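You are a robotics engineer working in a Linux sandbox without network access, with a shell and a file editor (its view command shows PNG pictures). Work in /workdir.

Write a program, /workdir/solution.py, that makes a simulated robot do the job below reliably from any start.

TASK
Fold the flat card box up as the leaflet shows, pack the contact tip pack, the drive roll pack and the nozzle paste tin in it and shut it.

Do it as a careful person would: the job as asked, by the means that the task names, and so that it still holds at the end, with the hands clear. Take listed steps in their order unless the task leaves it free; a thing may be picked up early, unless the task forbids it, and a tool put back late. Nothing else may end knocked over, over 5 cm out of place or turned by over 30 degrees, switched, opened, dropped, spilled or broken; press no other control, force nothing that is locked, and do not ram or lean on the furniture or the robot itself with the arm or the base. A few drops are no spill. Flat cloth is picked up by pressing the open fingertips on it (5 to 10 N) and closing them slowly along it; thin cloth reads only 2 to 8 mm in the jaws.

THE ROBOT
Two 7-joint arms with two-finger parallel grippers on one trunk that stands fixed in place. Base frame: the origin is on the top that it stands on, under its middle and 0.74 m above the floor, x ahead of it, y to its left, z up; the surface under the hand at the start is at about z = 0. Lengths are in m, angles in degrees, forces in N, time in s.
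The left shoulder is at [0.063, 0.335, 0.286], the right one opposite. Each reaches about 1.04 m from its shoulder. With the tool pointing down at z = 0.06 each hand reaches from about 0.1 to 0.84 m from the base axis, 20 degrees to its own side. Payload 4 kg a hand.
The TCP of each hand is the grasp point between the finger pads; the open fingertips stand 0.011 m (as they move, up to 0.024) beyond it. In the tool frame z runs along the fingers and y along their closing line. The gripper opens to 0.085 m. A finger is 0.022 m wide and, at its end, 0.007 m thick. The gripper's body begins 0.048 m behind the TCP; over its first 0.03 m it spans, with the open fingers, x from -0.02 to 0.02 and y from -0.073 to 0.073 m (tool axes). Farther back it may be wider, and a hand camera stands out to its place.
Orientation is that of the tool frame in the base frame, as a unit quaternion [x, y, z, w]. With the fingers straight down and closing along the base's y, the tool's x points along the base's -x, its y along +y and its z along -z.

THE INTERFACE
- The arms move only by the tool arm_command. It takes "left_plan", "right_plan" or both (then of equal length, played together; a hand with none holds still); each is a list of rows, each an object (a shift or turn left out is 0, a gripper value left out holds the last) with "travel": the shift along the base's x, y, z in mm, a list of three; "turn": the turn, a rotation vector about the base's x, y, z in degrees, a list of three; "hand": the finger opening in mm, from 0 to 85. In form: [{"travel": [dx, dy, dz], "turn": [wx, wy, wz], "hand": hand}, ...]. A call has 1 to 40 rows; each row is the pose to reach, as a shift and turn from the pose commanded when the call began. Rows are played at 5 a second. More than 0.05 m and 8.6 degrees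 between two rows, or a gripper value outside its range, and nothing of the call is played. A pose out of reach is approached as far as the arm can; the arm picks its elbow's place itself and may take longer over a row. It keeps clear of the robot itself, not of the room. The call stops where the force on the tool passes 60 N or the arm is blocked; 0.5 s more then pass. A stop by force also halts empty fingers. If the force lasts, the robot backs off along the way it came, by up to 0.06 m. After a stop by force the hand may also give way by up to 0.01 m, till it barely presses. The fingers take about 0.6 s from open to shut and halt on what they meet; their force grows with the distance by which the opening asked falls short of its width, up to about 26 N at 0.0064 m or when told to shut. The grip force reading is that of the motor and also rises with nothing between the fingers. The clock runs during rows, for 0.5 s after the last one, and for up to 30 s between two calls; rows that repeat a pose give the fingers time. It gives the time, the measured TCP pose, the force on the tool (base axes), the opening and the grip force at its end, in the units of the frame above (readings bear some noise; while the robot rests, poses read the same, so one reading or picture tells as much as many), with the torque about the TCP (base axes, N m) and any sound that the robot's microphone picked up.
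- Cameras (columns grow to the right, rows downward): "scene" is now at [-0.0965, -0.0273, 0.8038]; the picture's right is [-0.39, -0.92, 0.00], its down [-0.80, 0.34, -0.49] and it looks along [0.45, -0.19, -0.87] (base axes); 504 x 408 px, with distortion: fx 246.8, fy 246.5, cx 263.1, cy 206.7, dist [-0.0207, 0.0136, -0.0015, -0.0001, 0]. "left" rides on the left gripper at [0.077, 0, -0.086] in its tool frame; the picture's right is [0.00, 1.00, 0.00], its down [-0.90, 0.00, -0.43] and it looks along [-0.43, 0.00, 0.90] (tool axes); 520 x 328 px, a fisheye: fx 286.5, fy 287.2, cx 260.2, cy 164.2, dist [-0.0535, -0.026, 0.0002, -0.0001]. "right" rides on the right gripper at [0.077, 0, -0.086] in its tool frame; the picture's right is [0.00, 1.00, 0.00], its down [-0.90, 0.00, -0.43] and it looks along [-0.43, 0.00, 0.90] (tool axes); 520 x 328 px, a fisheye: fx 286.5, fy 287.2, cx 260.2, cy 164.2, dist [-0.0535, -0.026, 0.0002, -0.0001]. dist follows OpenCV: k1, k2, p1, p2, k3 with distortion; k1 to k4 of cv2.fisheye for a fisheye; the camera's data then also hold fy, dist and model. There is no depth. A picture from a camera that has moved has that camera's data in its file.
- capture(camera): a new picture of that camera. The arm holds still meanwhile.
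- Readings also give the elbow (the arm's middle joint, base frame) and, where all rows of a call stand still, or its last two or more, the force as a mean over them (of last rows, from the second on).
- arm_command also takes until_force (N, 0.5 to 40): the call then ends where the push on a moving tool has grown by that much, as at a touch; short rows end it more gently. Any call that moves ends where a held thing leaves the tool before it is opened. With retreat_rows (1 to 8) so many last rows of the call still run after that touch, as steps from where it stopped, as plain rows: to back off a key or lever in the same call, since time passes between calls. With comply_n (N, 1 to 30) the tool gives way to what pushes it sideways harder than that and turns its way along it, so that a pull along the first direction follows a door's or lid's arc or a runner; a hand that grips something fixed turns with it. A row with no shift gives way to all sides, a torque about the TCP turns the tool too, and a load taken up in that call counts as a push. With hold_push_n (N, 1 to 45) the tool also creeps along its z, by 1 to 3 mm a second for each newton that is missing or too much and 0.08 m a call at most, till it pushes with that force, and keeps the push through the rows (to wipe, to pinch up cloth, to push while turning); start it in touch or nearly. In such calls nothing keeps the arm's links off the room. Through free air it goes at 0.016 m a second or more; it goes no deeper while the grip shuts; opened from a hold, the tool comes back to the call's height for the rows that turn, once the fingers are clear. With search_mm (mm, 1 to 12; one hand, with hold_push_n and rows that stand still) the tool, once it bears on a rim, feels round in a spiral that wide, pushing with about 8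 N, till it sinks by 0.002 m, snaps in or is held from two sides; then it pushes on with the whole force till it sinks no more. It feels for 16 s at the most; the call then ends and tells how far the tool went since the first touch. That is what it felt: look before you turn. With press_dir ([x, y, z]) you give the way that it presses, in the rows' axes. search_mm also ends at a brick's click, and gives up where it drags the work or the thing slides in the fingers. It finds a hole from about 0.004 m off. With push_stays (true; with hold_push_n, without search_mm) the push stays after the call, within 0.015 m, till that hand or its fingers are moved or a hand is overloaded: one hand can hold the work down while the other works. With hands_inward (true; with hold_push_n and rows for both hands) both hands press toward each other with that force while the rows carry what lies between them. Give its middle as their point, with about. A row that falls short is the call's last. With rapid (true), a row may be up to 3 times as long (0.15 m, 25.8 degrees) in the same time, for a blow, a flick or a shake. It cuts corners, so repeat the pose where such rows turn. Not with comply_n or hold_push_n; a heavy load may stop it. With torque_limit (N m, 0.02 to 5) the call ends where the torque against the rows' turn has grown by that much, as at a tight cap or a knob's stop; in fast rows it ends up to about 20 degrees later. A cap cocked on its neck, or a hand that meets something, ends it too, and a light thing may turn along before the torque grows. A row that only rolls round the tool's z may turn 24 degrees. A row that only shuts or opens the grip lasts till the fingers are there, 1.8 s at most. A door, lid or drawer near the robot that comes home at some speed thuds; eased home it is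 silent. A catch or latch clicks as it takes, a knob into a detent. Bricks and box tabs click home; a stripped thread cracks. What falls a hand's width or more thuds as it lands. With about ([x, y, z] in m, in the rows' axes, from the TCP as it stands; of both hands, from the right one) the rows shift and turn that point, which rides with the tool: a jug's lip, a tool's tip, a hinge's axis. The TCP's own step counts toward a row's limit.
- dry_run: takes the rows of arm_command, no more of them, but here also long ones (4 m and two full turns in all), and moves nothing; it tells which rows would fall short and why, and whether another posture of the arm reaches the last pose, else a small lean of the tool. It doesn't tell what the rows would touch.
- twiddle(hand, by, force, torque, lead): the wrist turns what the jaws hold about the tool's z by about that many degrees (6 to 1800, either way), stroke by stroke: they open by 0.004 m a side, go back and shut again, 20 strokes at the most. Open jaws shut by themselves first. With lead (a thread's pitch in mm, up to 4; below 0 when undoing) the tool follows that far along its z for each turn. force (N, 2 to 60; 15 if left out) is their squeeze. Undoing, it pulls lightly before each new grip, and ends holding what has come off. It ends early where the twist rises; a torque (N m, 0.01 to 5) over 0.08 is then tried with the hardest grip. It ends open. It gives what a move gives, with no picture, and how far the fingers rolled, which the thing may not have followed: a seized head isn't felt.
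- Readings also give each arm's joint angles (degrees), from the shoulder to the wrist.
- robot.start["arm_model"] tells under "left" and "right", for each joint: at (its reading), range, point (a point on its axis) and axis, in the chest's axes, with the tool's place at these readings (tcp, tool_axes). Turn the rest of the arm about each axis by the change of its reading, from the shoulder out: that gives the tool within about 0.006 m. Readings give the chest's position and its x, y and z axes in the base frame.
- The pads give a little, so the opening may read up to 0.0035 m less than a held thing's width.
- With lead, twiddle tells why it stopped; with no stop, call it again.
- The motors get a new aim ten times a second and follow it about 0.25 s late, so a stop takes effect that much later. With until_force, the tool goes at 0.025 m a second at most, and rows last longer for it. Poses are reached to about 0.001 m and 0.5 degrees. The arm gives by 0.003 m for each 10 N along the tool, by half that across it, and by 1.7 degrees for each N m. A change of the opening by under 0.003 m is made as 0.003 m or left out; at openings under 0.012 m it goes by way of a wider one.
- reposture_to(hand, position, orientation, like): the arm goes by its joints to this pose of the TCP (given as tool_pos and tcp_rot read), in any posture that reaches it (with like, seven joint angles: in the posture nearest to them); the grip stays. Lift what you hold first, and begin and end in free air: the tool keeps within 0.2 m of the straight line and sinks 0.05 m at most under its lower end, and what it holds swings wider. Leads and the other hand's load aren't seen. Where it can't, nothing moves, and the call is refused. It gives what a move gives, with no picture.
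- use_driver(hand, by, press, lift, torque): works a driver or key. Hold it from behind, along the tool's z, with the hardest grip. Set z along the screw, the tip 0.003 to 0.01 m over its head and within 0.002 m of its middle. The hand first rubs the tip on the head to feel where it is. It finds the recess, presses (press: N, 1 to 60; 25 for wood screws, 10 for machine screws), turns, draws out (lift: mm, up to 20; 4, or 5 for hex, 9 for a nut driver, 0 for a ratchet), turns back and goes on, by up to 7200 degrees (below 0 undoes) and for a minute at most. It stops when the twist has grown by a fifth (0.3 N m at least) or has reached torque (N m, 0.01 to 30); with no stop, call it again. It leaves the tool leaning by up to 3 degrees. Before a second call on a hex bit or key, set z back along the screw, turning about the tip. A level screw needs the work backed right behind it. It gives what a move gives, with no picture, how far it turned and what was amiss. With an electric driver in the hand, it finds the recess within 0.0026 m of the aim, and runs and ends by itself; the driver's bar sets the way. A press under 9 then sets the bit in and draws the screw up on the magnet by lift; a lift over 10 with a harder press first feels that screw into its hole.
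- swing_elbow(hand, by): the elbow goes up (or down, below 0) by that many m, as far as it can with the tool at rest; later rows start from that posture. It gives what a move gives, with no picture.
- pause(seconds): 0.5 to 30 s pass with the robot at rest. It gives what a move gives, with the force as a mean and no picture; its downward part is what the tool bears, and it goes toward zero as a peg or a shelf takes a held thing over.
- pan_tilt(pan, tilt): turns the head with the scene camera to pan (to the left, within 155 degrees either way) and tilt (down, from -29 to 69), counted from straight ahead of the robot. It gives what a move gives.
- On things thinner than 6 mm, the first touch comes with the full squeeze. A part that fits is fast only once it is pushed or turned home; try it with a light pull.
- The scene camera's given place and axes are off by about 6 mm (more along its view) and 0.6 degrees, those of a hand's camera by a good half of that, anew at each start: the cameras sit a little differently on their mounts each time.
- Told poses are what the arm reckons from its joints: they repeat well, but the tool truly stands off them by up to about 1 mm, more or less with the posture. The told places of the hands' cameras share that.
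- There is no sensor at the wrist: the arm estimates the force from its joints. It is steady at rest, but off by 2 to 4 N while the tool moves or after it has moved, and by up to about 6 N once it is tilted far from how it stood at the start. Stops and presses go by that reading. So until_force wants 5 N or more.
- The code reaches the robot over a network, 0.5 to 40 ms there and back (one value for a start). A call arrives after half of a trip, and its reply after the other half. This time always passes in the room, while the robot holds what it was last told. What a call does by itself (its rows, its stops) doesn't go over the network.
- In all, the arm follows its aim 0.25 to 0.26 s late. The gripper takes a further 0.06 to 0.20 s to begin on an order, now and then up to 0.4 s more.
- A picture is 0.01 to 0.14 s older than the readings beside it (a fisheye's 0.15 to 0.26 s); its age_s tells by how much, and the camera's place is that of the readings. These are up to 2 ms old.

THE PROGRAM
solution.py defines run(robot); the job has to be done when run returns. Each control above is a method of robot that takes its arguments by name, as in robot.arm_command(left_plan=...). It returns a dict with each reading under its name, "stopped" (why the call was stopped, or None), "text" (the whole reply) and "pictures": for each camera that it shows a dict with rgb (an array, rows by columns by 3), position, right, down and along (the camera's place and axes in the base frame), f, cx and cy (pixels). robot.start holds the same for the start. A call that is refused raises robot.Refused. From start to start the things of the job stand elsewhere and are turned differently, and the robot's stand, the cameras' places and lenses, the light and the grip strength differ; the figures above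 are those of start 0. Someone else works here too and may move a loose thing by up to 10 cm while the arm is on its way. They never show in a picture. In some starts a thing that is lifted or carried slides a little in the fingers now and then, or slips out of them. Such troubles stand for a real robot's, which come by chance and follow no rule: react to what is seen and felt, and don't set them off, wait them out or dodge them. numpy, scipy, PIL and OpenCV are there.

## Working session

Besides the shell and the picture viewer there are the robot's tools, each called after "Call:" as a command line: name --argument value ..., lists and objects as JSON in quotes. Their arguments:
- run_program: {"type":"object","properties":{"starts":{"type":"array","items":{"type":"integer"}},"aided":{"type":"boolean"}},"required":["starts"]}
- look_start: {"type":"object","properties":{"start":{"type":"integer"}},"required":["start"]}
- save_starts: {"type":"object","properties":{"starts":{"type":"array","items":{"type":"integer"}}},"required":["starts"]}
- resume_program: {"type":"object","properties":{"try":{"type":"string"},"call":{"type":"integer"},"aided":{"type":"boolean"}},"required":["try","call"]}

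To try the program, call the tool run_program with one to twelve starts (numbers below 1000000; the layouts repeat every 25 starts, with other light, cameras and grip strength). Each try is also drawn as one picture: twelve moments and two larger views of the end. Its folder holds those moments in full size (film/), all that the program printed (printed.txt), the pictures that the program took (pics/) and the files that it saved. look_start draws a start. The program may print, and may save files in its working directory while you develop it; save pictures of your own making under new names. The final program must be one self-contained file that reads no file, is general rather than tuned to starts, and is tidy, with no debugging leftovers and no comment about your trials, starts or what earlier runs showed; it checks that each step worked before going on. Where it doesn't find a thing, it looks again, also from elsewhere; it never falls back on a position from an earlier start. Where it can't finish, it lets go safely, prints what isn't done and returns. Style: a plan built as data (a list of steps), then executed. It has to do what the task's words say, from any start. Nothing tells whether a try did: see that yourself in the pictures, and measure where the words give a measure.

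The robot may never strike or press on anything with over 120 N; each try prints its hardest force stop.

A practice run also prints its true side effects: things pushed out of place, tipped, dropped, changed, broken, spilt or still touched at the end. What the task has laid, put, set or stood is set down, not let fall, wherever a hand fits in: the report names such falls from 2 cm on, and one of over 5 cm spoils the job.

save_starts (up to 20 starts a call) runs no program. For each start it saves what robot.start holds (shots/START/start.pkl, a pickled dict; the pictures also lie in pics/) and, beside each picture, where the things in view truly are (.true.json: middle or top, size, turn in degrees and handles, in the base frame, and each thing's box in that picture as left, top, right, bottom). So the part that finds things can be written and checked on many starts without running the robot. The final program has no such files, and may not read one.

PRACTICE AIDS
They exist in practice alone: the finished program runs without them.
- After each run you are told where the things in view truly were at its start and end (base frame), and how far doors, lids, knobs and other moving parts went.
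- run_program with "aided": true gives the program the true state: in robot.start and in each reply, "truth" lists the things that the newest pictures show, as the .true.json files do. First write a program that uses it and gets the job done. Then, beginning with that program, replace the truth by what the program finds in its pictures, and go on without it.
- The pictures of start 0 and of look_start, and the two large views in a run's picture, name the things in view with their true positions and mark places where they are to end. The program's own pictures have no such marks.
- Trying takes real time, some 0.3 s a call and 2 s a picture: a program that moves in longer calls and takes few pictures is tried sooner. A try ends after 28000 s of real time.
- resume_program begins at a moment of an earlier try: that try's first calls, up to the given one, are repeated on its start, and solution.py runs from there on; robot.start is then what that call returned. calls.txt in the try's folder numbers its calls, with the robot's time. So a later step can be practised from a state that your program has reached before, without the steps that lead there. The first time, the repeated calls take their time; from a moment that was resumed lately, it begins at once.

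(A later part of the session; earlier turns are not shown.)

```bash
cd /workdir; cat src/h_cell.py; sed -n 215,360p src/g_ops.py
```

```text
# ---------------------------------------------------------------- getting box and hands into place

class Cell:
    """The robot at its bench."""

    def __init__(self, robot):
        self.rig, self.scene = Rig(robot), Scene()
        self.eyes = Eyes(self.rig, self.scene)
        self.shape = {}      # the angles that the steps done so far are meant to leave
        self.packed = {}     # the items in the box, in the box frame
        # Each hand first looks at the blank from two sides, which shows how its camera sits.
        self.first_looks = [(hand, None) for hand in HANDS]

    def lift(self, hand, height=80):
        """Takes the load off the hand and raises it clear of the box."""
        here = self.rig.measured(hand)
        if here[2, 3] < height - 5:
            self.rig.move(hand, here, shifted(here, 5 * Z), shifted(here, (height - here[2, 3]) * Z), step=15)

    def park(self, hand, bodies):
        """Takes the arm to the nearest resting place on its own side that is well clear of the bodies."""
        side = np.sign(SHOULDER[hand][1])
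        rests = [Way(pose(SHOULDER[hand] * vec(1, 1, 0) + turn(Z, side * bearing) @ vec(radius, 0, 0) + height * Z,
                          upright(turn(Z, side * bearing + spin) @ X))[None], 85)
                 for radius, height, bearing, spin in product((240, 330, 450), (200, 340), range(-100, 141, 20), range(0, 360, 90))]
        postures = np.array([way.joints[0] for way in rate(hand, rests, np.eye(4), self.scene) if way.merit > 0.8])
        gap = body_gap(body_balls(hand, postures, 85), np.concatenate([bodies, self.rig.body(OTHER[hand])[None]])).min(1)
        cost = norm((postures - self.rig.posture(hand)) * Router.WEIGHTS) + 3 * np.maximum(100 - gap, 0)
        for _ in range(6):
            posture = postures[cost.argmin()]
            if self.rig.travel(hand, posture, self.scene, 400):
                return
            cost += np.maximum(120 - 2 * norm((postures - posture) * Router.WEIGHTS), 0)
        raise NoRoute(f"the {hand} arm has no way to a resting place")

    def go(self, *ways):
        """Takes the arms to where their ways begin; an arm that has none gets out of the way."""
        for hand in HANDS:
            self.lift(hand)
        for attempt in range(3):
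            with suppress(NoRoute):
                if attempt == 2:
                    self.stand_clear()
                for way in ways[::-1] if attempt or len(ways) == 1 else ():
                    other, bodies = OTHER[way.hand], body_balls(way.hand, way.joints, way.opening)
                    if attempt or body_gap(bodies, self.rig.body(other)[None]).min() < 45:
                        self.park(other, bodies)
                for order in (ways, ways[::-1])[:len(ways)]:
                    if all(self.rig.travel(way.hand, way.joints[0], self.scene, 1500 if attempt else 300) for way in order):
                        return
        raise NoRoute("there is no free route for the arms")

    def stand_clear(self):
        """Takes both arms away from where they are, and out of the head's sight of the box."""
        for hand in HANDS:
            with suppress(OutOfReach):
                self.lift(hand, 170)
        box = self.scene.box
        sight = [] if box is None else [np.linspace(HEAD, apply(box, y * Y), len(BALL_RADII)) for y in (-90, 200)]
        waiting = [] if self.scene.bench is None else list(HANDS)
        for hand in HANDS + HANDS[:1]:
            if hand in waiting:
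                with suppress(NoRoute):
                    self.park(hand, np.array(sight or [self.rig.body(hand)]))
                    waiting.remove(hand)

    def view(self, point, distance, hands=HANDS, unlike=None):
        """Takes a hand to where its camera looks down on the point, turned away from an earlier view; gives the way."""
        ways = viewing_ways(point, distance)
        if unlike:
            ways = [replace(way, cost=way.cost + 0.6 * way.poses[0][:3, 0] @ unlike.poses[0][:3, 0]) for way in ways]
        way = best_single(ways, np.eye(4), self.scene, hands)
        if way:
            self.go(way)
            self.rig.grip(way.hand, way.opening)
        return way

    def take_stock(self):
        """Looks for all that is not known well enough to go on."""
        eyes = self.eyes
        if eyes.lost:
            if eyes.panorama:
                self.stand_clear()
            eyes.survey()
        while self.first_looks:
            hand, unlike = self.first_looks[0]
            way = self.view(apply(self.scene.box, 65 * Y), 330, [hand], unlike)
            self.first_looks[:1] = [(hand, way)] if way and not unlike else []
            eyes.panorama.append(eyes.watch_box([hand])[0])
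            if not self.first_looks:
                eyes.sharpen()
        if eyes.handled:
            eyes.watch_box(HANDS)
        for name in ITEMS:
            if name not in self.scene.items and name not in self.packed:
                self.search(name)
        for name, frame in list(self.scene.items.items()):
            if "front" in self.shape and np.abs(unapply(self.scene.box, frame[:3, 3])).max() < 68:
                self.packed[name] = np.linalg.inv(self.scene.box) @ self.scene.items.pop(name)

    def search(self, name):
        """Looks for the item where it last was, then with the head, and then wherever the bench has not been seen bare."""
        def is_near(point):
            way = self.view(point, 330)
            return way and self.eyes.spot_item(name, point, [way.hand])

        if name in self.eyes.last_seen and is_near(self.eyes.last_seen.pop(name)[:3, 3]):
            return
        self.stand_clear()
        self.eyes.look_round()
        if not self.eyes.note_items(self.eyes.panorama, [name]) and not any(map(is_near, self.eyes.likely_places(name))):
            raise Trouble(f"the {name} is nowhere to be seen")

    def inspect(self, creases):
        """Looks at the panels of these creases from close by and from several sides, as long as one is in doubt."""
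        way = None
        for _ in range(3):
            name = next((name for name in creases if name in self.eyes.unseen), None)
            if name:
                middle = apply(self.scene.box @ panel_frames(self.scene.angles)[name], PANELS[name].outline.mean(0))
                log('   inspect', short(name))
                way = self.view(middle, 270, unlike=way)
                self.eyes.watch_box(HANDS)

    def grips(self):
        """Ways to take hold of the box for a slide, and whether they can turn it."""
        walls = [name for name in (("side", 1), ("side", -1), "front") if name in self.shape]
        return (pinching_ways(walls), True) if walls else (holding_ways((0,), (30, 55), [], (0, 12, 26)), False)

    def slide(self, goal):
        grips, pinch = self.grips()
        way = find_slide(self.scene.box, goal, grips, self.scene)
        if way is None:
            raise Trouble("the box cannot be slid to its place")
        log('slide', way.hand, round(way.merit, 2), unapply(self.scene.box, goal[:3, 3])[:2], round(wrap(yaw_of(goal) - yaw_of(self.scene.box))), 'pinch' if pinch else 'DRAG')
        self.go(way)
        self.rig.grip(way.hand, way.opening)
        self.eyes.watch_box([way.hand], within=12)
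        (slide_by_wall if pinch else drag_flat)(self.rig, way.hand, way.detail["grip"], self.scene.box, goal)
        self.scene.box = goal
        self.eyes.doubt(shift=10 if pinch else 40, yaw=3 if pinch else 8)
        self.eyes.watch_box([way.hand])

    def prepare(self, steps, later, choosy):
        """Picks one of the steps and how to do it. If none goes well where the box lies, slides it.

        A choosy search leaves out cramped places and awkward postures."""
        jobs, least = [step.job(self.shape, self.scene) for step in steps], 0.3 if choosy else FAIR
        for wanted in (GOOD, 0.3, least, least, least):
            choices = [job.choose(self.scene.box, self.scene) for job in jobs]
            step, choice = max(zip(steps, choices), key=lambda option: option[1].merit)
            if choice.merit > wanted or not jobs[0].moves_with_box:
                break
            shape = {name: angle for done in [self.shape] + [step.result for step in steps] for name, angle in done.items()}
            slides = Stations(self.scene, *self.grips()).find(
                jobs, [step.job(shape, self.scene) for step in later], max(choice.merit + 0.12, least), 28 * choosy)
            if not slides:
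                break
            for slide in slides:
                self.slide(slide.detail["goal"])
            choice = Choice()
        if choice.merit < least:
            return step, Choice()
        log('choice', step, round(choice.merit, 2), choice.work.hand, choice.work.poses[1][:3, 3], choice.work.poses[1][:3, 2], *(['hold', choice.hold.poses[1][:3, 3], choice.hold.poses[1][:3, 2]] if choice.hold else []))
        return step, choice

    def take_hold(self, choice, force):
        """Brings both hands over the box, looks at it once more and presses it down with one of them."""
        rig, hold = self.rig, choice.hold
        self.go(hold, choice.work)
        rig.play({hand: [(rig.aim[hand], 0)] for hand in HANDS if rig.opening(hand) > 2} or {hold.hand: [rig.aim[hold.hand]]})
        self.eyes.watch_box(HANDS, within=12)
        rig.move(hold.hand, self.scene.box @ hold.poses[0], shifted(self.scene.box @ hold.poses[1], 6 * Z))
        rig.bear(hold.hand, self.scene.box @ hold.poses[1], -force * Z, 12)

    def let_go(self):
        """Frees both hands from whatever they touch or pinch. One that is in the other's way gets a second turn."""
        for hand in HANDS + HANDS[:1]:
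            with suppress(Trouble):
                if 1 < self.rig.opening(hand) < 15:
                    self.rig.move(hand, self.rig.measured(hand), (self.rig.measured(hand), 30))
                self.lift(hand)


    for opening, push in ((8.5, 10), (7.5, 16), (7, 22), (8.5, 16)) * 2:
        if rig.opening(hand) < 10.5:
            rig.move(hand, *[astride(10, 14)] * 2, astride(26, 14), *[astride(26, opening)] * 3, step=8)
            rig.move(hand, *[rig.loaded(hand, astride(26, opening)[0], -push * Z)] * 2, step=2)
        else:
            rig.move(hand, *[astride(7, np.clip(rig.opening(hand) + 1, 15, 40))] * 4, *pinch, step=3)
        log('   lock', opening, round(rig.opening(hand), 1), rig.force(hand), rig.clicks)
        if rig.clicks >= 2:
            break
    rig.move(hand, *[astride(22, 30)] * 2, astride(85, 30))


def lid_point(back, lid, radius):
    """Where a point of the lid is, out from the back wall's crease and up, for the angles of the two creases."""
    return WALL_HEIGHT * np.array(cos_sin(back)) + radius * np.array(cos_sin(back + lid))


def raise_back(rig, hand, pad):
    """Takes hold of the lid by its raised flap, stands the back wall upright by it and lays the lid down again."""
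    def held(back, lid, longer=0, higher=0):
        return pad.at(*lid_point(back, lid, FLAP_Y - LID_Y + longer) + (0, 22 + higher), 0, 0)[0]

    crease = FLAP_Y - WALL_Y
    rig.move(hand, *[pad.at(crease + 48, 70, 70, 8)] * 2, pad.at(crease + 48, 8, 70, 8), step=20)
    rig.move(hand, *[pad.at(crease + out, *rest) for out, *rest in ((33, 8, 60, 8), (24, 15, 48, 7), (14, 20, 32, 5), (5, 22, 16, 2))],
             *[(held(0, 0), 0)] * 4, step=6)
    peek('gripped')
    if rig.opening(hand) < 1.2:
        raise Trouble("the fingers missed the lid's flap")
    rig.move(hand, *[held(*angles) for angles in np.vstack([np.linspace((2, 8), (14, 56), 6), np.linspace((22, 52), (90, 22), 9)])],
             held(90, 22, 1), held(90, 22, 1))
    peek('upright')
    rig.move(hand, *[held(*angles, -1) for angles in np.linspace((80, 22), (30, 15), 7)],
             *[held(*angles, 0, 5) for angles in np.linspace((25, 12), (0, 0), 5)])
    rig.move(hand, *[pad.at(crease + 41, 60, 70, 0)] * 3, pad.at(crease + 45, 140, 70, 0))


def on_lid(back, lid, radius=52):
    """A point of the lid's outer face, out from the back wall's crease and up."""
    return lid_point(back, lid, radius) + CARD / 2 * np.array(cos_sin(back + lid - 90))


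# The finger lifts the lid by its end and slides down it while it is upright. From there it drags the back wall
# up first, for the wings would land on the ears if the lid came over before that.
LIFT_LID = [on_lid(back, lid, FLAP_Y - LID_Y + 1.5) - (0, 27) for back, lid in np.linspace((7, 9), (50, 38), 10)]
PUSH_OVER = [(*on_lid(back, lid, radius), 0, lean) for back, lid, radius, lean in (
    (50, 40, 118, 8), (50, 40, 105, 24), (48, 42, 50, 24), (62, 32, 51, 20),
    (76, 35, 52, 10), (90, 40, 52, 0), (90, 47, 52, 0), (90, 54, 52, 0))]
ON_LEDGE, OFF_LEDGE = (-5.6, 58.5, 0, 24), [(6, 64, 0, 24), (22, 80, 0, 16), (24, 86, 0, 8)]
TUCK_IN = [(out, up, 0, 8) for out, up in ((10, 84), (2, 76), (-6, 68), (-11, 63), (-13, 61), (-13, 61))]


def pushing_ways():
    ways = []
    for axes, cost in stances((X, -X), (0, -14, 14, -26, 26)):
        way = Way(None, 0, cost, {"frame": crease_frame("back"), "axes": axes})
        keys = [(215, 110), (212, 20), LIFT_LID[4], LIFT_LID[-1], PUSH_OVER[2], PUSH_OVER[-1], on_lid(90, 90)]
        ways.append(replace(way, poses=np.array([Stroke(way, np.eye(4)).at(*key)[0] for key in keys])))
    return ways


def tucking_ways():
    """Ways to rest the fingertips on the double front wall, from where they can go on to tuck the flap in."""
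    ways = []
    for axes, cost in stances((X,), (0, -12, 12, -22, 22)):
        way = Way(None, 0, cost, {"frame": crease_frame("front"), "axes": axes})
        keys = [(-5.6, 104, 0, 24), ON_LEDGE, OFF_LEDGE[-1], TUCK_IN[-1]]
        ways.append(replace(way, poses=np.array([Stroke(way, np.eye(4)).at(*key)[0] for key in keys])))
    return ways


def shut_lid(rig, hand, stroke, tuck):
    """One hand pushes the lid over and down while the other holds the tray and then guides the flap in."""
    def press(angles, force=0):
        rig.push(hand, *[rig.loaded(hand, stroke.at(*on_lid(90, lid))[0], -force * Z) for lid in angles])

    holder = OTHER[hand]
    rig.move(hand, *[stroke.at(*point) for point in [(212, 20)] + LIFT_LID], step=12)
    rig.push(hand, *[stroke.at(*point) for point in PUSH_OVER])
    peek('over')
    rig.move(holder, *[tuck.at(*point) for point in OFF_LEDGE], step=10)
    press((58, 63))
    rig.move(holder, *[tuck.at(*point) for point in TUCK_IN], step=6)
    peek('tucked')
    press(range(66, 82, 3), 3)
    peek('in')
    rig.move(holder, tuck.at(0, 62, 0, 8), tuck.at(30, 75, 0, 12))
    peek('let go')
    press((83, 86, 88, 90, 92, 92), 4)
    peek('home')
    rig.wait(5)


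def grasp(span, lean):
    """The pose of a hand that holds an item across its length (span 0) or width (span 1), in the item's frame."""
    axes = upright(X, X, lean)
    return flat_pose(0, 0, 90 - 90 * span) @ pose(vec(0, 0, 3 + 11 * abs(axes[2, 0])) + 8 * axes[:, 2] * vec(1, 1, 0), axes)


class PackingJob(Job):
    """Takes an item by one of the grasps from where it lies to one of some places, given in the box frame with their costs."""

    def __init__(self, name, places, grasps, shape, scene):
        item, rise = ITEMS[name], 80 * Z
        self.room = replace(scene, items={other: frame for other, frame in scene.items.items() if other != name})

        def ways(frames, yaws, spare):
            frames = [(frame @ flat_pose(0, 0, yaw), cost) for (frame, cost), yaw in product(frames, yaws)]
            holds = {(span, lean): grasp(span, lean) for span, lean in grasps}
            return [Way(np.array([shifted(frame @ hold, rise), frame @ hold]), min(item.size[span] + spare, 85),
                        cost + abs(lean) / 100 + 0.1 * (1 - span), {"grasp": (span, lean), "width": item.size[span], "item": frame})
                    for (frame, cost), ((span, lean), hold) in product(frames, holds.items())]

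        picks = [way for spare, cost in ((24, 0), (12, 0.2))
                 for way in ways([(scene.items[name], cost)], range(0, 360, 30 if item.round else 180), spare)]
        places = ways(places, (0, 180), 8)
        self.picks = {hand: rate(hand, picks, np.eye(4), self.room) for hand in HANDS}
        super().__init__(clear_ways(places, np.array([way.poses for way in places]), raised_blocks([shape]), -3), [], [shape],
                         hands=tuple(hand for hand in HANDS if self.picks[hand]))

    def choose(self, box, scene):
        best, blocks = Choice(), [(box @ frame, half) for frame, half in raised_blocks([scene.angles])]
        for hand in self.hands:
            picks = clear_ways(self.picks[hand], np.array([way.poses for way in self.picks[hand]]), blocks, 0)
            picks = {pick.detail["grasp"]: pick for pick in picks[::-1]}
            for place in rate(hand, self.works, box, self.room):
                pick = picks.get(place.detail["grasp"], Way(None))
                merit = min(place.merit, pick.merit + 0.4) + 0.1 * pick.merit
                if merit > best.merit and pick.hand:
                    best = Choice(replace(pick, detail={**pick.detail, "place": place}), None, merit)
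        return best


def slide_by_wall(rig, hand, grip, start, goal):
    rig.move(hand, shifted(start @ grip, 62 * Z), start @ grip)
    rig.grip(hand, 0)
    rig.move(hand, *[between(start, goal, share) @ grip for share in np.linspace(0, 1, 13)[1:]], step=15)
    rig.grip(hand, 30)
    rig.nudge(hand, 62 * Z)


def drag_flat(rig, hand, grip, start, goal):
    rig.move(hand, shifted(start @ grip, 6 * Z))
    rig.bear(hand, start @ grip, -16 * Z, 12)
    rig.nudge(hand, (goal - start)[:3, 3], step=8)
    rig.nudge(hand, 80 * Z)
```

```bash
cd /workdir; cat src/i_steps.py
```

```text
# ---------------------------------------------------------------- the steps

FLOOR_SPOTS = (-50, -25, 0, 25, 50)
LID_FOOTING = np.array([(-50, 150, 0), (50, 150, 0), (-50, 265, 0), (50, 265, 0)], float)


class Fold:
    """A step that folds part of the box with one hand while the other holds the box down."""
    press = 34
    result, accepted = {}, {}

    def __init__(self):
        self.jobs = {}

    def job(self, shape, scene):
        key = frozenset(shape.items())
        if key not in self.jobs:
            self.jobs[key] = self.make_job(shape)
        return self.jobs[key]

    def crowding(self, scene):
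        return {name for name, frame in scene.items.items() if apart(frame, scene.box)[0] < 420}

    def perform(self, cell, choice):
        cell.take_hold(choice, self.press)
        try:
            self.act(cell, choice, choice.work)
        finally:
            cell.let_go()
            cell.eyes.doubt(shift=3, yaw=1.5, expected=self.result)

    def set_ajar(self, cell, choice, creases, crease, length, lift, enough):
        """Tips a panel up till it is seen to stand far enough off the table; the last of the creases is its own."""
        for _ in range(4):
            angles = {name: cell.scene.angles.get(name, 0) for name in creases}
            angle = sum(angles.values())
            if angle >= enough:
                return
            tip_up(cell.rig, choice.work.hand, Stroke(choice.work, cell.scene.box), crease, length, angle * (angle > 5), lift)
            cell.let_go()
            cell.eyes.doubt(shift=3, yaw=1.5, expected={**angles, creases[-1]: enough + 8})
            cell.take_hold(choice, self.press)
        raise Trouble("the finger keeps slipping off the card's edge")

    def is_done(self, cell):
        cell.inspect(self.accepted)
        return all(low <= cell.scene.angles.get(name, 0) <= high for name, (low, high) in self.accepted.items())


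class RaiseSide(Fold):
    def __init__(self, sx):
        super().__init__()
        self.panel, self.ears = ("side", sx), [("ear", sx, sy) for sy in (1, -1)]
        self.result = {self.panel: 90, **dict.fromkeys(self.ears, -38)}
        self.accepted = {self.panel: (84, 102)}

    def __str__(self):
        return f"raise the {'right' if self.panel[1] > 0 else 'left'} side"

    def make_job(self, shape):
        states = [{**shape, self.panel: side, **dict.fromkeys(self.ears, ear)}
                  for side, ear in ((10, 0), (25, 0), (45, 0), (90, 0), (115, 0), (140, 0), (155, -60), (120, -30), (90, -30))]
        return Job(lifting_ways(self.panel, WALL_HEIGHT, (0, -30, 30), [(10, 35), (-22, 22), (30, 80)]),
                   holding_ways(FLOOR_SPOTS, (-30, 0, 30), states), states)

    def act(self, cell, choice, work):
        self.set_ajar(cell, choice, [self.panel], 0, WALL_HEIGHT, 70, 20)
        fold_over(cell.rig, work.hand, Stroke(work, cell.scene.box), WALL_HEIGHT, 159, 5)


class FoldEar(Fold):
    def __init__(self, sx, sy):
        super().__init__()
        self.panel = ("ear", sx, sy)
        self.result, self.accepted = {self.panel: 90}, {self.panel: (80, 115)}

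    def __str__(self):
        return f"fold the {'right' if self.panel[1] > 0 else 'left'} {'back' if self.panel[2] > 0 else 'front'} ear in"

    def make_job(self, shape):
        states = [{**shape, self.panel: angle} for angle in (-28, 0, 45, 90, 130, 170)]
        return Job(ear_ways(*self.panel[1:]), holding_ways(FLOOR_SPOTS, (-45, 0, 45), states), states)

    def act(self, cell, choice, work):
        fold_ear(cell.rig, work.hand, work, cell.scene.box)


class RollFront(Fold):
    result = {"front": 89.5, "top": 81.5, "inner": 97.5}
    accepted = {"front": (84, 96)}

    def __str__(self):
        return "roll the front wall over the ears and lock it"

    def make_job(self, shape):
        states = [{**shape, "front": front, "top": top, "inner": top}
                  for front, top in ((0, 6), (12, 15), (45, 10), (90, 0), (90, 25), (90, 45), (90, 70))]
        keys = [(60, 70), (-20, 85), (68, 24, 24), (0, 58, 24), (-5, 20, -13), (-3, 85)]
        return Job(lifting_ways("front", -INNER_EDGE - WALL_Y, (0, -15, 15), keys, 50),
                   holding_ways((-25, 0, 25), (0, 25, 45), states), states)

    def act(self, cell, choice, work):
        front, top, inner = [cell.scene.angles.get(name, 0) for name in self.result]
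        curled = front >= 32 and top + inner > 80
        if front < 32:
            self.set_ajar(cell, choice, list(self.result), -INNER_EDGE - WALL_Y - 55, 55, 84, 30)
            swing_front(cell.rig, work.hand, Stroke(work, cell.scene.box))
        if not curled:
            iron_top(cell.rig, work.hand, Stroke(work, cell.scene.box))
        lock_front(cell.rig, work.hand, Stroke(work, cell.scene.box), CATCH if curled else GATHER)

    def is_done(self, cell):
        if cell.rig.clicks < 2:
            cell.inspect(self.result)
        elif super().is_done(cell):
            cell.eyes.lock({**dict.fromkeys(cell.shape, 90), **self.result})
            return True
        return False


class CreaseBack(Fold):
    result = {"back": 6, "lid": 9, "flap": 42}
    accepted = {"flap": (20, 75)}
    raised = False

    def __str__(self):
        return "fold the back wall up and lay the lid back"

    def make_job(self, shape):
        creases = ((0, 0), (14, 56), (52, 39), (90, 22), (55, 18))
        states = [{**shape, "back": back, "lid": lid, "flap": 90 - back - lid} for back, lid in creases + ((7, 9), (0, 26), (30, 15))]
        keys = [tuple(lid_point(back, lid, FLAP_Y - LID_Y) + (-4, 22)) for back, lid in creases]
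        return Job(lifting_ways("back", FLAP_Y + TUCK - WALL_Y, (0, -25, 25), keys, 50),
                   holding_ways((-25, 0, 25), (-25, 0, 25), states), states, LID_FOOTING)

    def act(self, cell, choice, work):
        raise_back(cell.rig, work.hand, PadStroke(work, cell.scene.box))
        self.raised = True

    def is_done(self, cell):
        return self.raised and super().is_done(cell)


class FoldLidEdge(Fold):
    """Folds a wing or the flap, with the lid pressed flat."""

    def __init__(self, name, panel, slides, overfold, rest, accepted):
        super().__init__()
        self.panel, self.name, self.slides, self.overfold = panel, name, slides, overfold
        self.result, self.accepted = {panel: rest}, {panel: accepted}

    def __str__(self):
        return self.name

    def make_job(self, shape):
        states = [{**shape, "back": 0, "lid": 0, self.panel: angle} for angle in np.linspace(15, self.overfold, 5)]
        return Job(lifting_ways(self.panel, TUCK, self.slides, [(10, 30), (-22, 18), (30, 80)]),
                   holding_ways(FLOOR_SPOTS, (170, 185, 200, 220), states), states, LID_FOOTING)

    def act(self, cell, choice, work):
        self.set_ajar(cell, choice, [self.panel], 0, TUCK, 70, 20)
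        fold_over(cell.rig, work.hand, Stroke(work, cell.scene.box), TUCK, self.overfold, 5)


class ShutLid(Fold):
    press = 9
    result = {"back": 89, "lid": 92, "flap": 87}
    accepted = {"back": (84, 96), "lid": (85, 100)}

    def __str__(self):
        return "shut the lid and tuck it in"

    def make_job(self, shape):
        creases = ((7, 9), (30, 25), (50, 35), (72, 40), (90, 90))
        return Job(pushing_ways(), tucking_ways(), [{**shape, "back": back, "lid": lid} for back, lid in creases])

    def act(self, cell, choice, work):
        shut_lid(cell.rig, work.hand, Stroke(work, cell.scene.box), Stroke(choice.hold, cell.scene.box))
        cell.rig.nudge(work.hand, 60 * Z)


class Carry:
    """A step that takes an item from one place to another."""
    result = {}

    def __init__(self, name):
        self.name = name

    def perform(self, cell, choice):
        pick, place = choice.work, choice.work.detail["place"]
        self.pick_up(cell, pick)
        try:
            cell.rig.nudge(pick.hand, 80 * Z, carrying=True)
            cell.go(place)
            self.deliver(cell, place)
        except Trouble:
            if self.is_held(cell.rig, pick):
                self.put_back(cell, pick)
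            raise

    def put_back(self, cell, pick):
        with suppress(Trouble):
            cell.go(pick)
        cell.rig.nudge(pick.hand, -cell.rig.aim[pick.hand][2, 3] * Z, step=6, until_force=6)
        cell.rig.grip(pick.hand, pick.opening)

    @staticmethod
    def is_held(rig, way):
        return abs(rig.opening(way.hand) - way.detail["width"]) < 8

    def pick_up(self, cell, pick):
        rig = cell.rig
        cell.go(pick)
        rig.grip(pick.hand, pick.opening)
        above, down = cell.eyes.watch_item(self.name, pick.hand, within=25) @ pick.poses
        rig.move(pick.hand, above, shifted(down, 30 * Z))
        rig.move(pick.hand, down, step=8, until_force=8)
        if rig.aim[pick.hand][2, 3] < down[2, 3] + 5:
            rig.grip(pick.hand, 0)
        del cell.scene.items[self.name]
        if not self.is_held(rig, pick):
            rig.grip(pick.hand, pick.opening)
            raise Trouble(f"the fingers did not close on the {self.name}")

    def set_down(self, cell, place, leeway):
        rig, hand, (above, down) = cell.rig, place.hand, cell.scene.box @ place.poses
        rig.move(hand, above, carrying=True)
        if self.is_held(rig, place):
            rig.move(hand, shifted(down, -1.5 * Z), step=6, until_force=6)
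        if not self.is_held(rig, place):
            raise Trouble(f"the {self.name} slipped out of the fingers")
        if rig.aim[hand][2, 3] > down[2, 3] + leeway:
            raise Trouble(f"the {self.name} met something on its way down")
        log('   placed', rig.opening(hand), rig.force(hand), rig.measured(hand)[:3, 3] - down[:3, 3])
        rig.grip(hand, place.opening)
        rig.move(hand, above)


class Pack(Carry):
    def __init__(self, name, slot):
        super().__init__(name)
        self.slot = pose([*slot, CARD], turn(Z, 90))

    def __str__(self):
        return f"pack the {self.name}"

    def job(self, shape, scene):
        return PackingJob(self.name, [(self.slot, 0)], [(1, lean) for lean in (0, -12, 12, -24, 24)], shape, scene)

    def crowding(self, scene):
        return {name for name, frame in scene.items.items() if apart(frame, scene.items[self.name])[0] < 100}

    def deliver(self, cell, place):
        cell.eyes.watch_box([place.hand], within=12)
        self.set_down(cell, place, 24)
        cell.packed[self.name] = place.detail["item"]
        cell.eyes.doubt(shift=2, yaw=1)

    def is_done(self, cell):
        way = None
        for _ in range(3 if self.name in cell.packed else 0):
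            found = cell.eyes.item_in_box(self.name)
            if found is not None:
                log('   in box', found[:2, 3], round(yaw_of(found)))
                cell.packed[self.name] = found
                return True
            way = cell.view(cell.scene.box[:3, 3], 270, unlike=way)
        cell.packed.pop(self.name, None)
        return False


class SetAside(Carry):
    """Moves an item that leaves too little room for other work, or that lies too awkwardly to be packed."""

    def __str__(self):
        return f"set the {self.name} aside"

    def crowding(self, scene):
        return set()

    def job(self, shape, scene):
        spots = bench_points(scene, 60)
        spots = spots[(scene.inset(spots) > 70) & (scene.distance(spots + 20 * Z) > 90) & (norm(spots - scene.box[:3, 3]) > 500)]
        axes = scene.items[self.name][:3, :3]
        places = [(np.linalg.inv(scene.box) @ pose(spot, axes), norm(spot - scene.items[self.name][:3, 3]) / 2000) for spot in spots]
        job = PackingJob(self.name, places, list(product((0, 1), (0, -20, 20, -38, 38))), shape, scene)
        job.moves_with_box = False
        return job

    def deliver(self, cell, place):
        self.set_down(cell, place, 8)
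        cell.scene.items[self.name] = cell.scene.box @ place.detail["item"]

    def is_done(self, cell):
        return self.name in cell.scene.items


def make_plan():
    """The stages in the leaflet's order. The steps of one stage may be done in any order."""
    return [
        [RaiseSide(sx) for sx in (1, -1)],
        [FoldEar(sx, sy) for sx in (1, -1) for sy in (1, -1)],
        [RollFront()],
        [FoldLidEdge("bend the lid's flap up as a handle", "flap", (0, -25, 25), 94, 48, (36, 80))],
        [CreaseBack()],
        [FoldLidEdge("fold the lid's right wing", ("wing", 1), (20, 0), 161, 92, (86, 105)),
         FoldLidEdge("fold the lid's left wing", ("wing", -1), (-20, 0), 161, 92, (86, 105)),
         FoldLidEdge("fold the lid's flap", "flap", (0, -25, 25), 120, 65, (58, 76))],
        [Pack("contact tip pack", (-30, -25))],
        [Pack("drive roll pack", (30, -18))],
        [Pack("nozzle paste tin", (-24, 41))],
        [ShutLid()]]


def next_step(cell, plan, unmoved):
    """The step to do now and how. Items that leave no room for it are first set aside, each once at the most."""
    while True:
        crowding = plan[0][0].crowding(cell.scene) & unmoved
        step, choice = cell.prepare(plan[0], plan[1] if len(plan) > 1 else [], bool(crowding))
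        if choice.work:
            return step, choice
        if crowding:
            plan.insert(0, [SetAside(name) for name in sorted(crowding)])
            unmoved -= crowding
        elif isinstance(step, SetAside):
            del plan[0]
        else:
            cell.eyes.forget()
            raise Trouble(f"the hands cannot get into place to {step}")


MOST_ATTEMPTS = 9


def execute(cell, plan):
    """Works through the plan, taking each step out of it once it is seen to be done."""
    attempts, step, choice, unmoved = 0, None, None, set(ITEMS)
    while plan and attempts <= MOST_ATTEMPTS:
        save_state(cell, plan)
        try:
            cell.take_stock()
            if step in plan[0] and step.is_done(cell):
                print(f"Done: {step}")
                log('   at', cell.rig.reading['clock'], cpu())
                cell.shape.update(step.result)
                plan[0].remove(step)
                plan[:], attempts = [stage for stage in plan if stage], 0
                continue
            if attempts < MOST_ATTEMPTS:
                if step in plan[0]:
                    print(f"Once more: {step}")
                    choice.shun()
                step, choice = next_step(cell, plan, unmoved)
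                step.perform(cell, choice)
        except (Trouble, ValueError) as trouble:     # the latter comes from a search with nothing to choose from
            print(f"Setback: {trouble}")
            cell.let_go()
        attempts += 1


def run(robot):
    cell, plan = Cell(robot), make_plan()
    execute(cell, plan)
    with suppress(Trouble, ValueError):
        cell.stand_clear()
    for stage in plan:
        for step in stage:
            print(f"Not done: {step}")
```

```bash
cd /workdir; cat runs/095_start2026/printed.txt; ls runs/095_start2026; ls runs/095_start2026/pics | tail -50; tail -45 runs/095_start2026/calls.txt | cut -c1-200; cat dev/v_look.py dev/t_look.py | head -80
```

```text
Done: raise the right side
Done: raise the left side
Done: fold the right front ear in
Done: fold the left front ear in
Done: fold the right back ear in
Done: fold the left back ear in
Done: roll the front wall over the ears and lock it
Done: bend the lid's flap up as a handle
Done: fold the back wall up and lay the lid back
Done: fold the lid's flap
Done: fold the lid's left wing
Done: fold the lid's right wing
Setback: the contact tip pack is not where it was
Once more: pack the contact tip pack
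Setback: the contact tip pack is not where it was
Once more: pack the contact tip pack
Setback: the contact tip pack is not where it was
Once more: pack the contact tip pack
Setback: the contact tip pack is not where it was
Once more: pack the contact tip pack
Setback: the contact tip pack is not where it was
Once more: pack the contact tip pack
Setback: the contact tip pack is not where it was
Once more: pack the contact tip pack
Setback: the contact tip pack is not where it was
Once more: pack the contact tip pack
Setback: the contact tip pack is not where it was
Once more: pack the contact tip pack
Setback: the contact tip pack is not where it was
Not done: pack the contact tip pack
Not done: pack the drive roll pack
Not done: pack the nozzle paste tin
Not done: shut the lid and tuck it in
calls.txt
film
film.png
pics
printed.txt
solution.py
561_scene.json
561_scene.png
577_left.json
577_left.png
578_right.json
578_right.png
579_scene.json
579_scene.png
590_left.json
590_left.png
591_right.json
591_right.png
592_scene.json
592_scene.png
602_right.json
602_right.png
603_scene.json
603_scene.png
608_left.json
608_left.png
609_scene.json
609_scene.png
614_right.json
614_right.png
615_scene.json
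615_scene.png
620_left.json
620_left.png
621_scene.json
621_scene.png
626_right.json
626_right.png
627_scene.json
627_scene.png
632_left.json
632_left.png
633_scene.json
633_scene.png
638_right.json
638_right.png
639_scene.json
639_scene.png
644_left.json
644_left.png
645_scene.json
645_scene.png
650_right.json
650_right.png
651_scene.json
651_scene.png
581 912.3 s reposture_to
582 915.6 s reposture_to
583 916.3 s arm_command
584 917.3 s pause
585 917.3 s capture
586 917.3 s capture
587 920.9 s reposture_to
588 923.0 s reposture_to
589 923.8 s arm_command
590 924.8 s pause
591 924.8 s capture
592 924.8 s capture
593 927.1 s reposture_to
594 930.4 s reposture_to
595 931.1 s arm_command
596 932.1 s pause
597 932.1 s capture
598 932.1 s capture
599 935.6 s reposture_to
600 937.9 s reposture_to
601 938.6 s arm_command
602 939.6 s pause
603 939.6 s capture
604 939.6 s capture
605 942.0 s reposture_to
606 945.3 s reposture_to
607 946.0 s arm_command
608 947.0 s pause
609 947.0 s capture
610 947.1 s capture
611 950.5 s reposture_to
612 952.7 s reposture_to
613 953.4 s arm_command
614 954.4 s pause
615 954.4 s capture
616 954.4 s capture
617 956.9 s reposture_to
618 960.3 s reposture_to
619 961.0 s arm_command
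620 962.0 s pause
621 962.0 s capture
622 962.0 s capture
623 964.3 s arm_command
624 965.9 s reposture_to
625 969.4 s reposture_to
# draw matches of a look: dev/v_look.py DIR n
from t_look import *
R=records(sys.argv[1]); ims=[]
for n in sys.argv[2:]:
    e,views,rs=setup(R,int(n)); T=read_truth(sum([r['truth'] for r in rs],[])); box=e.scene.box; ang={**e.scene.angles,**T['angles']}
    for v in views:
        im=cv2.resize(v.rgb.astype(np.uint8),None,fx=1.5,fy=1.5); im[cv2.resize(v.hidden.astype(np.uint8),im.shape[1::-1])>0]//=2
        o=Outline(v,box,ang); m=o.matches()
        draw(im,v,o.points[o.free&(m>.3)],(0,255,0)); draw(im,v,o.points[o.free&(m<-.3)],(255,0,0),2); draw(im,v,o.points[o.free&(abs(m)<=.3)],(255,255,0)); ims.append(im)
        print((o.free&(m>.3)).sum(),(o.free&(m<-.3)).sum())
tile(ims,2 if len(ims)<5 else 3)
# replay looks: dev/t_look.py DIR n [n..]   (n = look number; 5 head pictures = afresh)
import sys,copy
from load import *
class R0:
    def __init__(s,r): s.start=r
def setup(R,n):
    rs=[r for r in R if r['n']==n]; r=copy.deepcopy(rs[-1]); sc=Scene(); sc.__dict__.update(r['scene']); rig=Rig(R0(r['reading'])); e=Eyes(rig,sc); e.__dict__.update(r['eyes']); e.tracker.spread=r['spread']
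    for k,c in r['cams'].items(): e.tracker.cameras[k].__dict__.update(c)
    views=[]; M.FRESH.clear()
    for q in rs:
        rig.reading=q['reading']; rig.aim={h:rig.measured(h) for h in HANDS}; rig.call=lambda *a,**k:dict(pictures={q['cam']:q['pic']},truth=q['truth']); views.append(e.picture(q['cam']))
    return e,views,rs
def replay(R,n):
    e,views,rs=setup(R,n); M.LOOK[0]=n; t=time.time()
    try:
        if len(rs)>=5: e.panorama=views[-5:]; e.place_box_afresh()
        else: e.look=lambda *a:views; e.check_items=lambda v:0; e.watch_box(HANDS)
    except Trouble as x: print('   TROUBLE',n,x,'best',round(e.tracker.match,2))
    return e,views,time.time()-t
if __name__=='__main__':
    R=records(sys.argv[1])
    for n in sys.argv[2:]: print('  cpu %.1f'%replay(R,int(n))[2])
```

```bash
cd /workdir; cat runs/095_start10234/printed.txt; tail -32 runs/095_start10234/calls.txt | cut -c1-420; echo; cat runs/095_start7156/printed.txt
```

```text
Done: raise the right side
Done: raise the left side
Done: fold the left back ear in
Done: fold the left front ear in
Done: fold the right front ear in
Setback: a pose was out of reach
Setback: a pose was out of reach
Setback: a pose was out of reach
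Setback: a pose was out of reach
Setback: a pose was out of reach
Setback: a pose was out of reach
Setback: a pose was out of reach
Setback: a pose was out of reach
Setback: a pose was out of reach
Setback: a pose was out of reach
Not done: fold the right back ear in
Not done: roll the front wall over the ears and lock it
Not done: bend the lid's flap up as a handle
Not done: fold the back wall up and lay the lid back
Not done: fold the lid's right wing
Not done: fold the lid's left wing
Not done: fold the lid's flap
Not done: pack the contact tip pack
Not done: pack the drive roll pack
Not done: pack the nozzle paste tin
Not done: shut the lid and tuck it in
316 463.3 s capture
317 465.2 s arm_command
318 466.1 s arm_command
319 467.0 s arm_command
320 468.0 s arm_command
321 468.9 s arm_command
322 469.9 s arm_command
323 470.9 s arm_command
324 471.8 s arm_command
325 472.7 s arm_command
326 473.8 s arm_command
327 474.7 s arm_command
328 475.6 s arm_command
329 476.6 s arm_command
330 477.5 s arm_command
331 478.4 s arm_command
332 479.4 s arm_command
333 480.4 s arm_command
334 481.3 s arm_command
335 482.3 s arm_command
336 483.2 s arm_command
337 484.1 s arm_command
338 485.1 s arm_command
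339 486.1 s arm_command
340 487.0 s arm_command
341 488.0 s arm_command
342 488.9 s arm_command
343 489.8 s arm_command
344 490.8 s arm_command
345 492.9 s arm_command
346 495.5 s reposture_to
347 497.0 s reposture_to

Done: raise the right side
Done: raise the left side
Done: fold the right front ear in
Done: fold the right back ear in
Done: fold the left back ear in
Done: fold the left front ear in
Done: roll the front wall over the ears and lock it
Done: bend the lid's flap up as a handle
Done: fold the back wall up and lay the lid back
Done: fold the lid's left wing
Done: fold the lid's flap
Done: fold the lid's right wing
Setback: the arm stopped (right hand): the held thing left the tool; the commanded pose is now the measured one
Once more: pack the contact tip pack
Setback: the hands cannot get into place to pack the contact tip pack
Once more: pack the contact tip pack
Setback: the hands cannot get into place to pack the contact tip pack
Once more: pack the contact tip pack
Setback: the hands cannot get into place to pack the contact tip pack
Once more: pack the contact tip pack
Setback: the hands cannot get into place to pack the contact tip pack
Once more: pack the contact tip pack
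Setback: the hands cannot get into place to pack the contact tip pack
Once more: pack the contact tip pack
Setback: the hands cannot get into place to pack the contact tip pack
Once more: pack the contact tip pack
Setback: the hands cannot get into place to pack the contact tip pack
Once more: pack the contact tip pack
Setback: the hands cannot get into place to pack the contact tip pack
Not done: pack the contact tip pack
Not done: pack the drive roll pack
Not done: pack the nozzle paste tin
Not done: shut the lid and tuck it in
```

```bash
cd /workdir; python3 - <<'E'
from PIL import Image
fs=['602_right','603_scene','608_left','609_scene']
W=Image.new('RGB',(1560,1110))
for i,f in enumerate(fs):
    im=Image.open(f'runs/095_start2026/pics/{f}.png'); im=im.resize((int(im.width*1.5),int(im.height*1.5)))
    W.paste(im,((i//2)*780,(i%2)*495))
W.save('pics/v.png')
E
cat runs/095_start2026/pics/602_right.json; cat dev/debug.py | head -120; cat dev/load.py dev/r.py dev/mk.sh
```

```text
{"position": [0.2788, 0.2796, 0.1778], "right": [-0.9681, -0.2507, -0.0022], "down": [-0.2005, 0.7691, 0.607], "along": [-0.1505, 0.588, -0.7947], "f": 286.5, "cx": 260.2, "cy": 164.2, "fy": 287.2, "dist": [-0.0535, -0.026, 0.0002, -0.0001], "model": "fisheye", "age_s": 0.191}

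# ---------------------------------------------------------------- DEVELOPMENT ONLY
import time, json, pickle
np.set_printoptions(precision=1,suppress=True,linewidth=150)
def log(*a): print(*a)
def wrap(a): return (a+180)%360-180
def cpu(): return f'cpu {time.process_time():.0f}'
MOCK=False; VERBOSE=False; RIG=None
def log_reply(rig,o):
    if not MOCK:
        with open('contact.txt','a') as f:
            for h in HANDS: f.write(json.dumps(dict(h=h,t=o['clock'],aim=rig.aim[h].round(4).tolist(),m=rig.measured(h).round(4).tolist(),F=list(o[h+'_contact_force']),T=list(o[h+'_torque']),q=list(o[h+'_joint angles']),w=o[h+'_gripper_width'],stop=o['stopped']))+'\n')
    for l in o['text'].split('\n'):
        k=l.split(':')[0]
        if k in('clock','chest position','chest axes','head pan, tilt') or k.startswith(('left_','right_')) or 'joints allow' in k or 'as much as was asked' in l or not l: continue
        print('   !',o['clock'],l[:170])
def log_stride(rig,h,q):
    d=np.array(rig.reading[h+'_joint angles'])-q
    if np.abs(d).max()>12 or VERBOSE: print('  stride',h,rig.reading['clock'],np.round(q),'off',np.round(d))
Tracker.place_error=lambda s: np.sqrt(np.diag(s.spread)[:3] @ vec(1, 1, 4))
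def log_fit(tr,match,change): tr.match=match
def log_bear(rig,h,further,force):
    if VERBOSE: print('     bear',round(further,1),'want',force,'felt',-rig.force(h))
TN={'front wall':'front','wall top':'top','inner wall':'inner','back wall':'back','lid':'lid','lid flap':'flap'}
for _n,_s in(('right',1),('left',-1)):
    TN[_n+' side']=('side',_s); TN[_n+' lid wing']=('wing',_s); TN[_n+' front ear']=('ear',_s,-1); TN[_n+' back ear']=('ear',_s,1)
def short(k): return k if isinstance(k,str) else 'RL'[k[1]<0]+('' if len(k)<3 else 'bf'[k[2]<0])+k[0]
def read_truth(T):
    out=dict(angles={},items={})
    for t in T:
        if 'centre' not in t: continue
        n=t['name']; f=flat_pose(t['centre'][0]*1000,t['centre'][1]*1000,t.get('yaw',0))
        if 'now' in t: out['angles'][TN[n[14:]]]=t['now']
        elif n=='flat card box':
            tilt=t['tilt']; out['tilt']=tilt; out['box']=f@flat_pose(0,-WALL_Y*(1-cos_sin(tilt)[0]),0)
        elif n=='leaflet': out['leaflet']=f
        elif n in ITEMS: out['items'][n]=f; out[n]=t
    return out
def peek(tag,only=('back','lid','flap','wing')):
    if MOCK: return
    T=read_truth(RIG.robot.capture(camera='left').get('truth',[])+RIG.robot.capture(camera='right').get('truth',[]))
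    print('  peek',tag,' '.join(sorted(f'{short(k)}={v:.0f}' for k,v in T['angles'].items() if any(o in short(k) for o in only))),*[RIG.force(h) for h in HANDS])
_print=print
def print(*a,**k):
    if MOCK: return _print(*a,**k)
    with open('log.txt','a') as f: _print(*a,file=f)
    if LOUD or str(a[0]).startswith(('Setback','Traceback','Once more')) or (str(a[0]).startswith('Not done') and not SAID): _print(*a)
    if str(a[0]).startswith('Not done'): SAID.append(1)
LOUD=False; SAID=[]
def save_state(cell,plan):
    e=cell.eyes
    with open(MOCK+'.pkl' if MOCK else 'states.pkl','ab') as f: pickle.dump(dict(clock=cell.rig.reading['clock'],scene=cell.scene.__dict__,shape=cell.shape,packed=cell.packed,plan=[[str(s) for s in st] for st in plan],
        eyes={k:getattr(e,k,None) for k in('loose','unseen','lost','handled','last_seen')},spread=hasattr(e,'tracker') and e.tracker.spread,cams=hasattr(e,'tracker') and {k:c.__dict__ for k,c in e.tracker.cameras.items()},first=len(cell.first_looks)),f)
def restore(robot,folder):
    global LOUD; LOUD=True
    S=[]
    with open('/workdir/runs/'+folder+'/states.pkl','rb') as f:
        while True:
            try: S.append(pickle.load(f))
            except EOFError: break
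    s=[s for s in S if s['clock']<=robot.start['clock']+.05][-1]; cell=Cell(robot); cell.scene.__dict__.update(s['scene']); cell.shape,cell.packed=s['shape'],s['packed']
    cell.eyes.__dict__.update(s['eyes']); cell.eyes.tracker.spread=s['spread']; cell.first_looks=[]; cell.eyes.panorama=[None]
    for k,c in s['cams'].items(): cell.eyes.tracker.cameras[k].__dict__.update(c)
    names=sum(s['plan'],[]); plan=[[x for x in st if str(x) in names] for st in make_plan()]
    return cell,[st for st in plan if st]
_run=run
def run(robot):
    try: _run(robot)
    except Exception:
        import traceback; print('Traceback '+' | '.join(l.strip() for l in traceback.format_exc().split('\n') if l.strip() and not set(l.strip())<=set('~^'))[-420:])
TRUTH=dict(angles={},items={}); FRESH=[]; LOOK=[0]
def log_picture(eyes,camera,reply):
    global RIG; RIG=eyes.rig; t=reply.get('truth',[]); FRESH.extend(t)
    if MOCK: return
    pic=dict(reply['pictures'][camera]); pic['rgb']=cv2.imencode('.png',pic['rgb'])[1]; e=eyes
    with open('looks.pkl','ab') as f:
        pickle.dump(dict(n=LOOK[0],cam=camera,pic=pic,truth=t,reading={k:v for k,v in e.rig.reading.items() if k not in('pictures','truth','text','arm_model')},scene=e.scene.__dict__,
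            eyes={k:getattr(e,k) for k in('loose','unseen')},spread=e.tracker.spread,cams={k:c.__dict__ for k,c in e.tracker.cameras.items()}),f)
def log_leads(eyes,leads,fit): eyes.leads=leads; eyes.tracker.match=fit.match
def fresh_truth():
    T=read_truth(FRESH); TRUTH['angles'].update(T['angles']); TRUTH['items'].update(T['items']); return T
def log_box(eyes,tag):
    T=fresh_truth(); sc=eyes.scene; out=[]; FRESH.clear()
    if 'box' in T and sc.box is not None: out.append(f"err {unapply(T['box'],sc.box[:3,3])[:2]} {wrap(yaw_of(sc.box)-yaw_of(T['box'])):.1f}"+(f" TILT {T['tilt']}" if T['tilt']>2 else ''))
    for k in CREASES:
        a=sc.angles.get(k,0); t=T['angles'].get(k)
        if k in eyes.leads or (t is not None and abs(a-t)>5): out.append(f"{short(k)} {a:.0f}"+('' if t is None else f"({t:.0f})"+'!'*int(abs(a-t)>8))+(f" c{eyes.leads[k]:.0f}" if k in eyes.leads else '')+'?'*(k in eyes.unseen))
    log(f"  look {LOOK[0]} t{eyes.rig.reading['clock']:.0f} {'LOST ' if eyes.lost else ''}{tag} m{eyes.tracker.match:.2f} sd{eyes.tracker.place_error():.1f}",*out); LOOK[0]+=1
def log_items(eyes,found):
    fresh_truth(); T=TRUTH
    if found: log('  items',LOOK[0],*[n[:3]+(f" {apart(f,T['items'][n])[0]:.1f}/{0 if ITEMS[n].round else (yaw_of(f)-yaw_of(T['items'][n])+90)%180-90:.0f}" if n in T['items'] else f' {f[:2,3]}') for n,f in found.items()])
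    if found: LOOK[0]+=1
import sys,types,glob,pickle,json,time,numpy as np,cv2
sys.path.insert(0,'/workdir/dev')
M=types.ModuleType('sol'); sys.modules['sol']=M
for f in sorted(glob.glob('/workdir/src/*.py'))+['/workdir/dev/debug.py']: exec(compile(open(f).read(),f,'exec'),M.__dict__)
M.MOCK='/tmp/x'
globals().update({k:v for k,v in M.__dict__.items() if not k.startswith('__')})
def records(d):
    out=[]
    with open(d+'/looks.pkl','rb') as f:
        while True:
            try: r=pickle.load(f)
            except Exception: return out
            r['pic']['rgb']=cv2.imdecode(r['pic']['rgb'],1); out.append(r)
class FakeRobot:
    def __init__(s,reading): s.start=reading
def bodies(reading):
    rig=Rig(FakeRobot(reading)); return np.vstack([rig.body(h) for h in HANDS]+[TRUNK_BALLS[:,:3]]),np.r_[BALL_RADII,BALL_RADII,TRUNK_BALLS[:,3]]+3
def draw(im,view,pts,col,r=1):
    k=im.shape[0]/view.light.shape[0]
    for u,v in view.project(pts):
        if u>-900: cv2.circle(im,(int(round((u+.5)*k-.5)),int(round((v+.5)*k-.5))),r,col,-1)
def tile(ims,n,path='/workdir/pics/v.png'):
    h=max(i.shape[0] for i in ims); w=max(i.shape[1] for i in ims); S=np.zeros((h*((len(ims)+n-1)//n),w*n,3),np.uint8)
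    for k,i in enumerate(ims): S[h*(k//n):h*(k//n)+i.shape[0],w*(k%n):w*(k%n)+i.shape[1]]=i
    cv2.imwrite(path,S[...,::-1])
def states(p):
    out=[]
    with open(p,'rb') as f:
        while True:
            try: out.append(pickle.load(f))
            except Exception: return out
def plan_view(sc,boxes=(),dots=None,k=.4):
    im=np.full((int(1700*k),int(1500*k),3),255,np.uint8); P=lambda p:np.column_stack([(p[:,0]+600)*k,(850-p[:,1])*k]).astype(np.int32)
    sq=np.array([(-1,-1,0),(1,-1,0),(1,1,0),(-1,1,0)],float)
    cv2.fillPoly(im,[P(apply(sc.bench,sq*[*sc.bench_half,0]))],(200,215,235)); cv2.fillPoly(im,[P(apply(sc.leaflet,sq*[210,96.5,0]))],(220,220,160))
    if dots is not None:
        for p in P(dots): cv2.circle(im,tuple(map(int,p)),1,(0,150,0),-1)
    for p in [vec(0,0,0),*SHOULDER.values()]: cv2.circle(im,tuple(map(int,P(p[None])[0])),int(54*k),(90,90,90),-1)
    for n,f in sc.items.items(): cv2.fillPoly(im,[P(apply(f,sq*ITEMS[n].size/2))],(200,0,200))
    for i,b in enumerate([sc.box,*boxes]):
        F=panel_frames(sc.angles)
        for n,p in PANELS.items(): cv2.polylines(im,[P(apply(b@F[n],p.outline))],True,(160,90,0) if i==0 else (255,0,0),1)
    return im
def _run(robot):
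    global RIG
    cell,plan=restore(robot,FOLDER); RIG=cell.rig
    execute(cell,plan[:STAGES])
FOLDER,STAGES='079_start116',1
#!/bin/bash
# dev build (real eyes, logs errors against truth when aided): dev/mk.sh [extra files]
cd /workdir; cat src/[a-i]*.py dev/debug.py "$@" > solution.py
```

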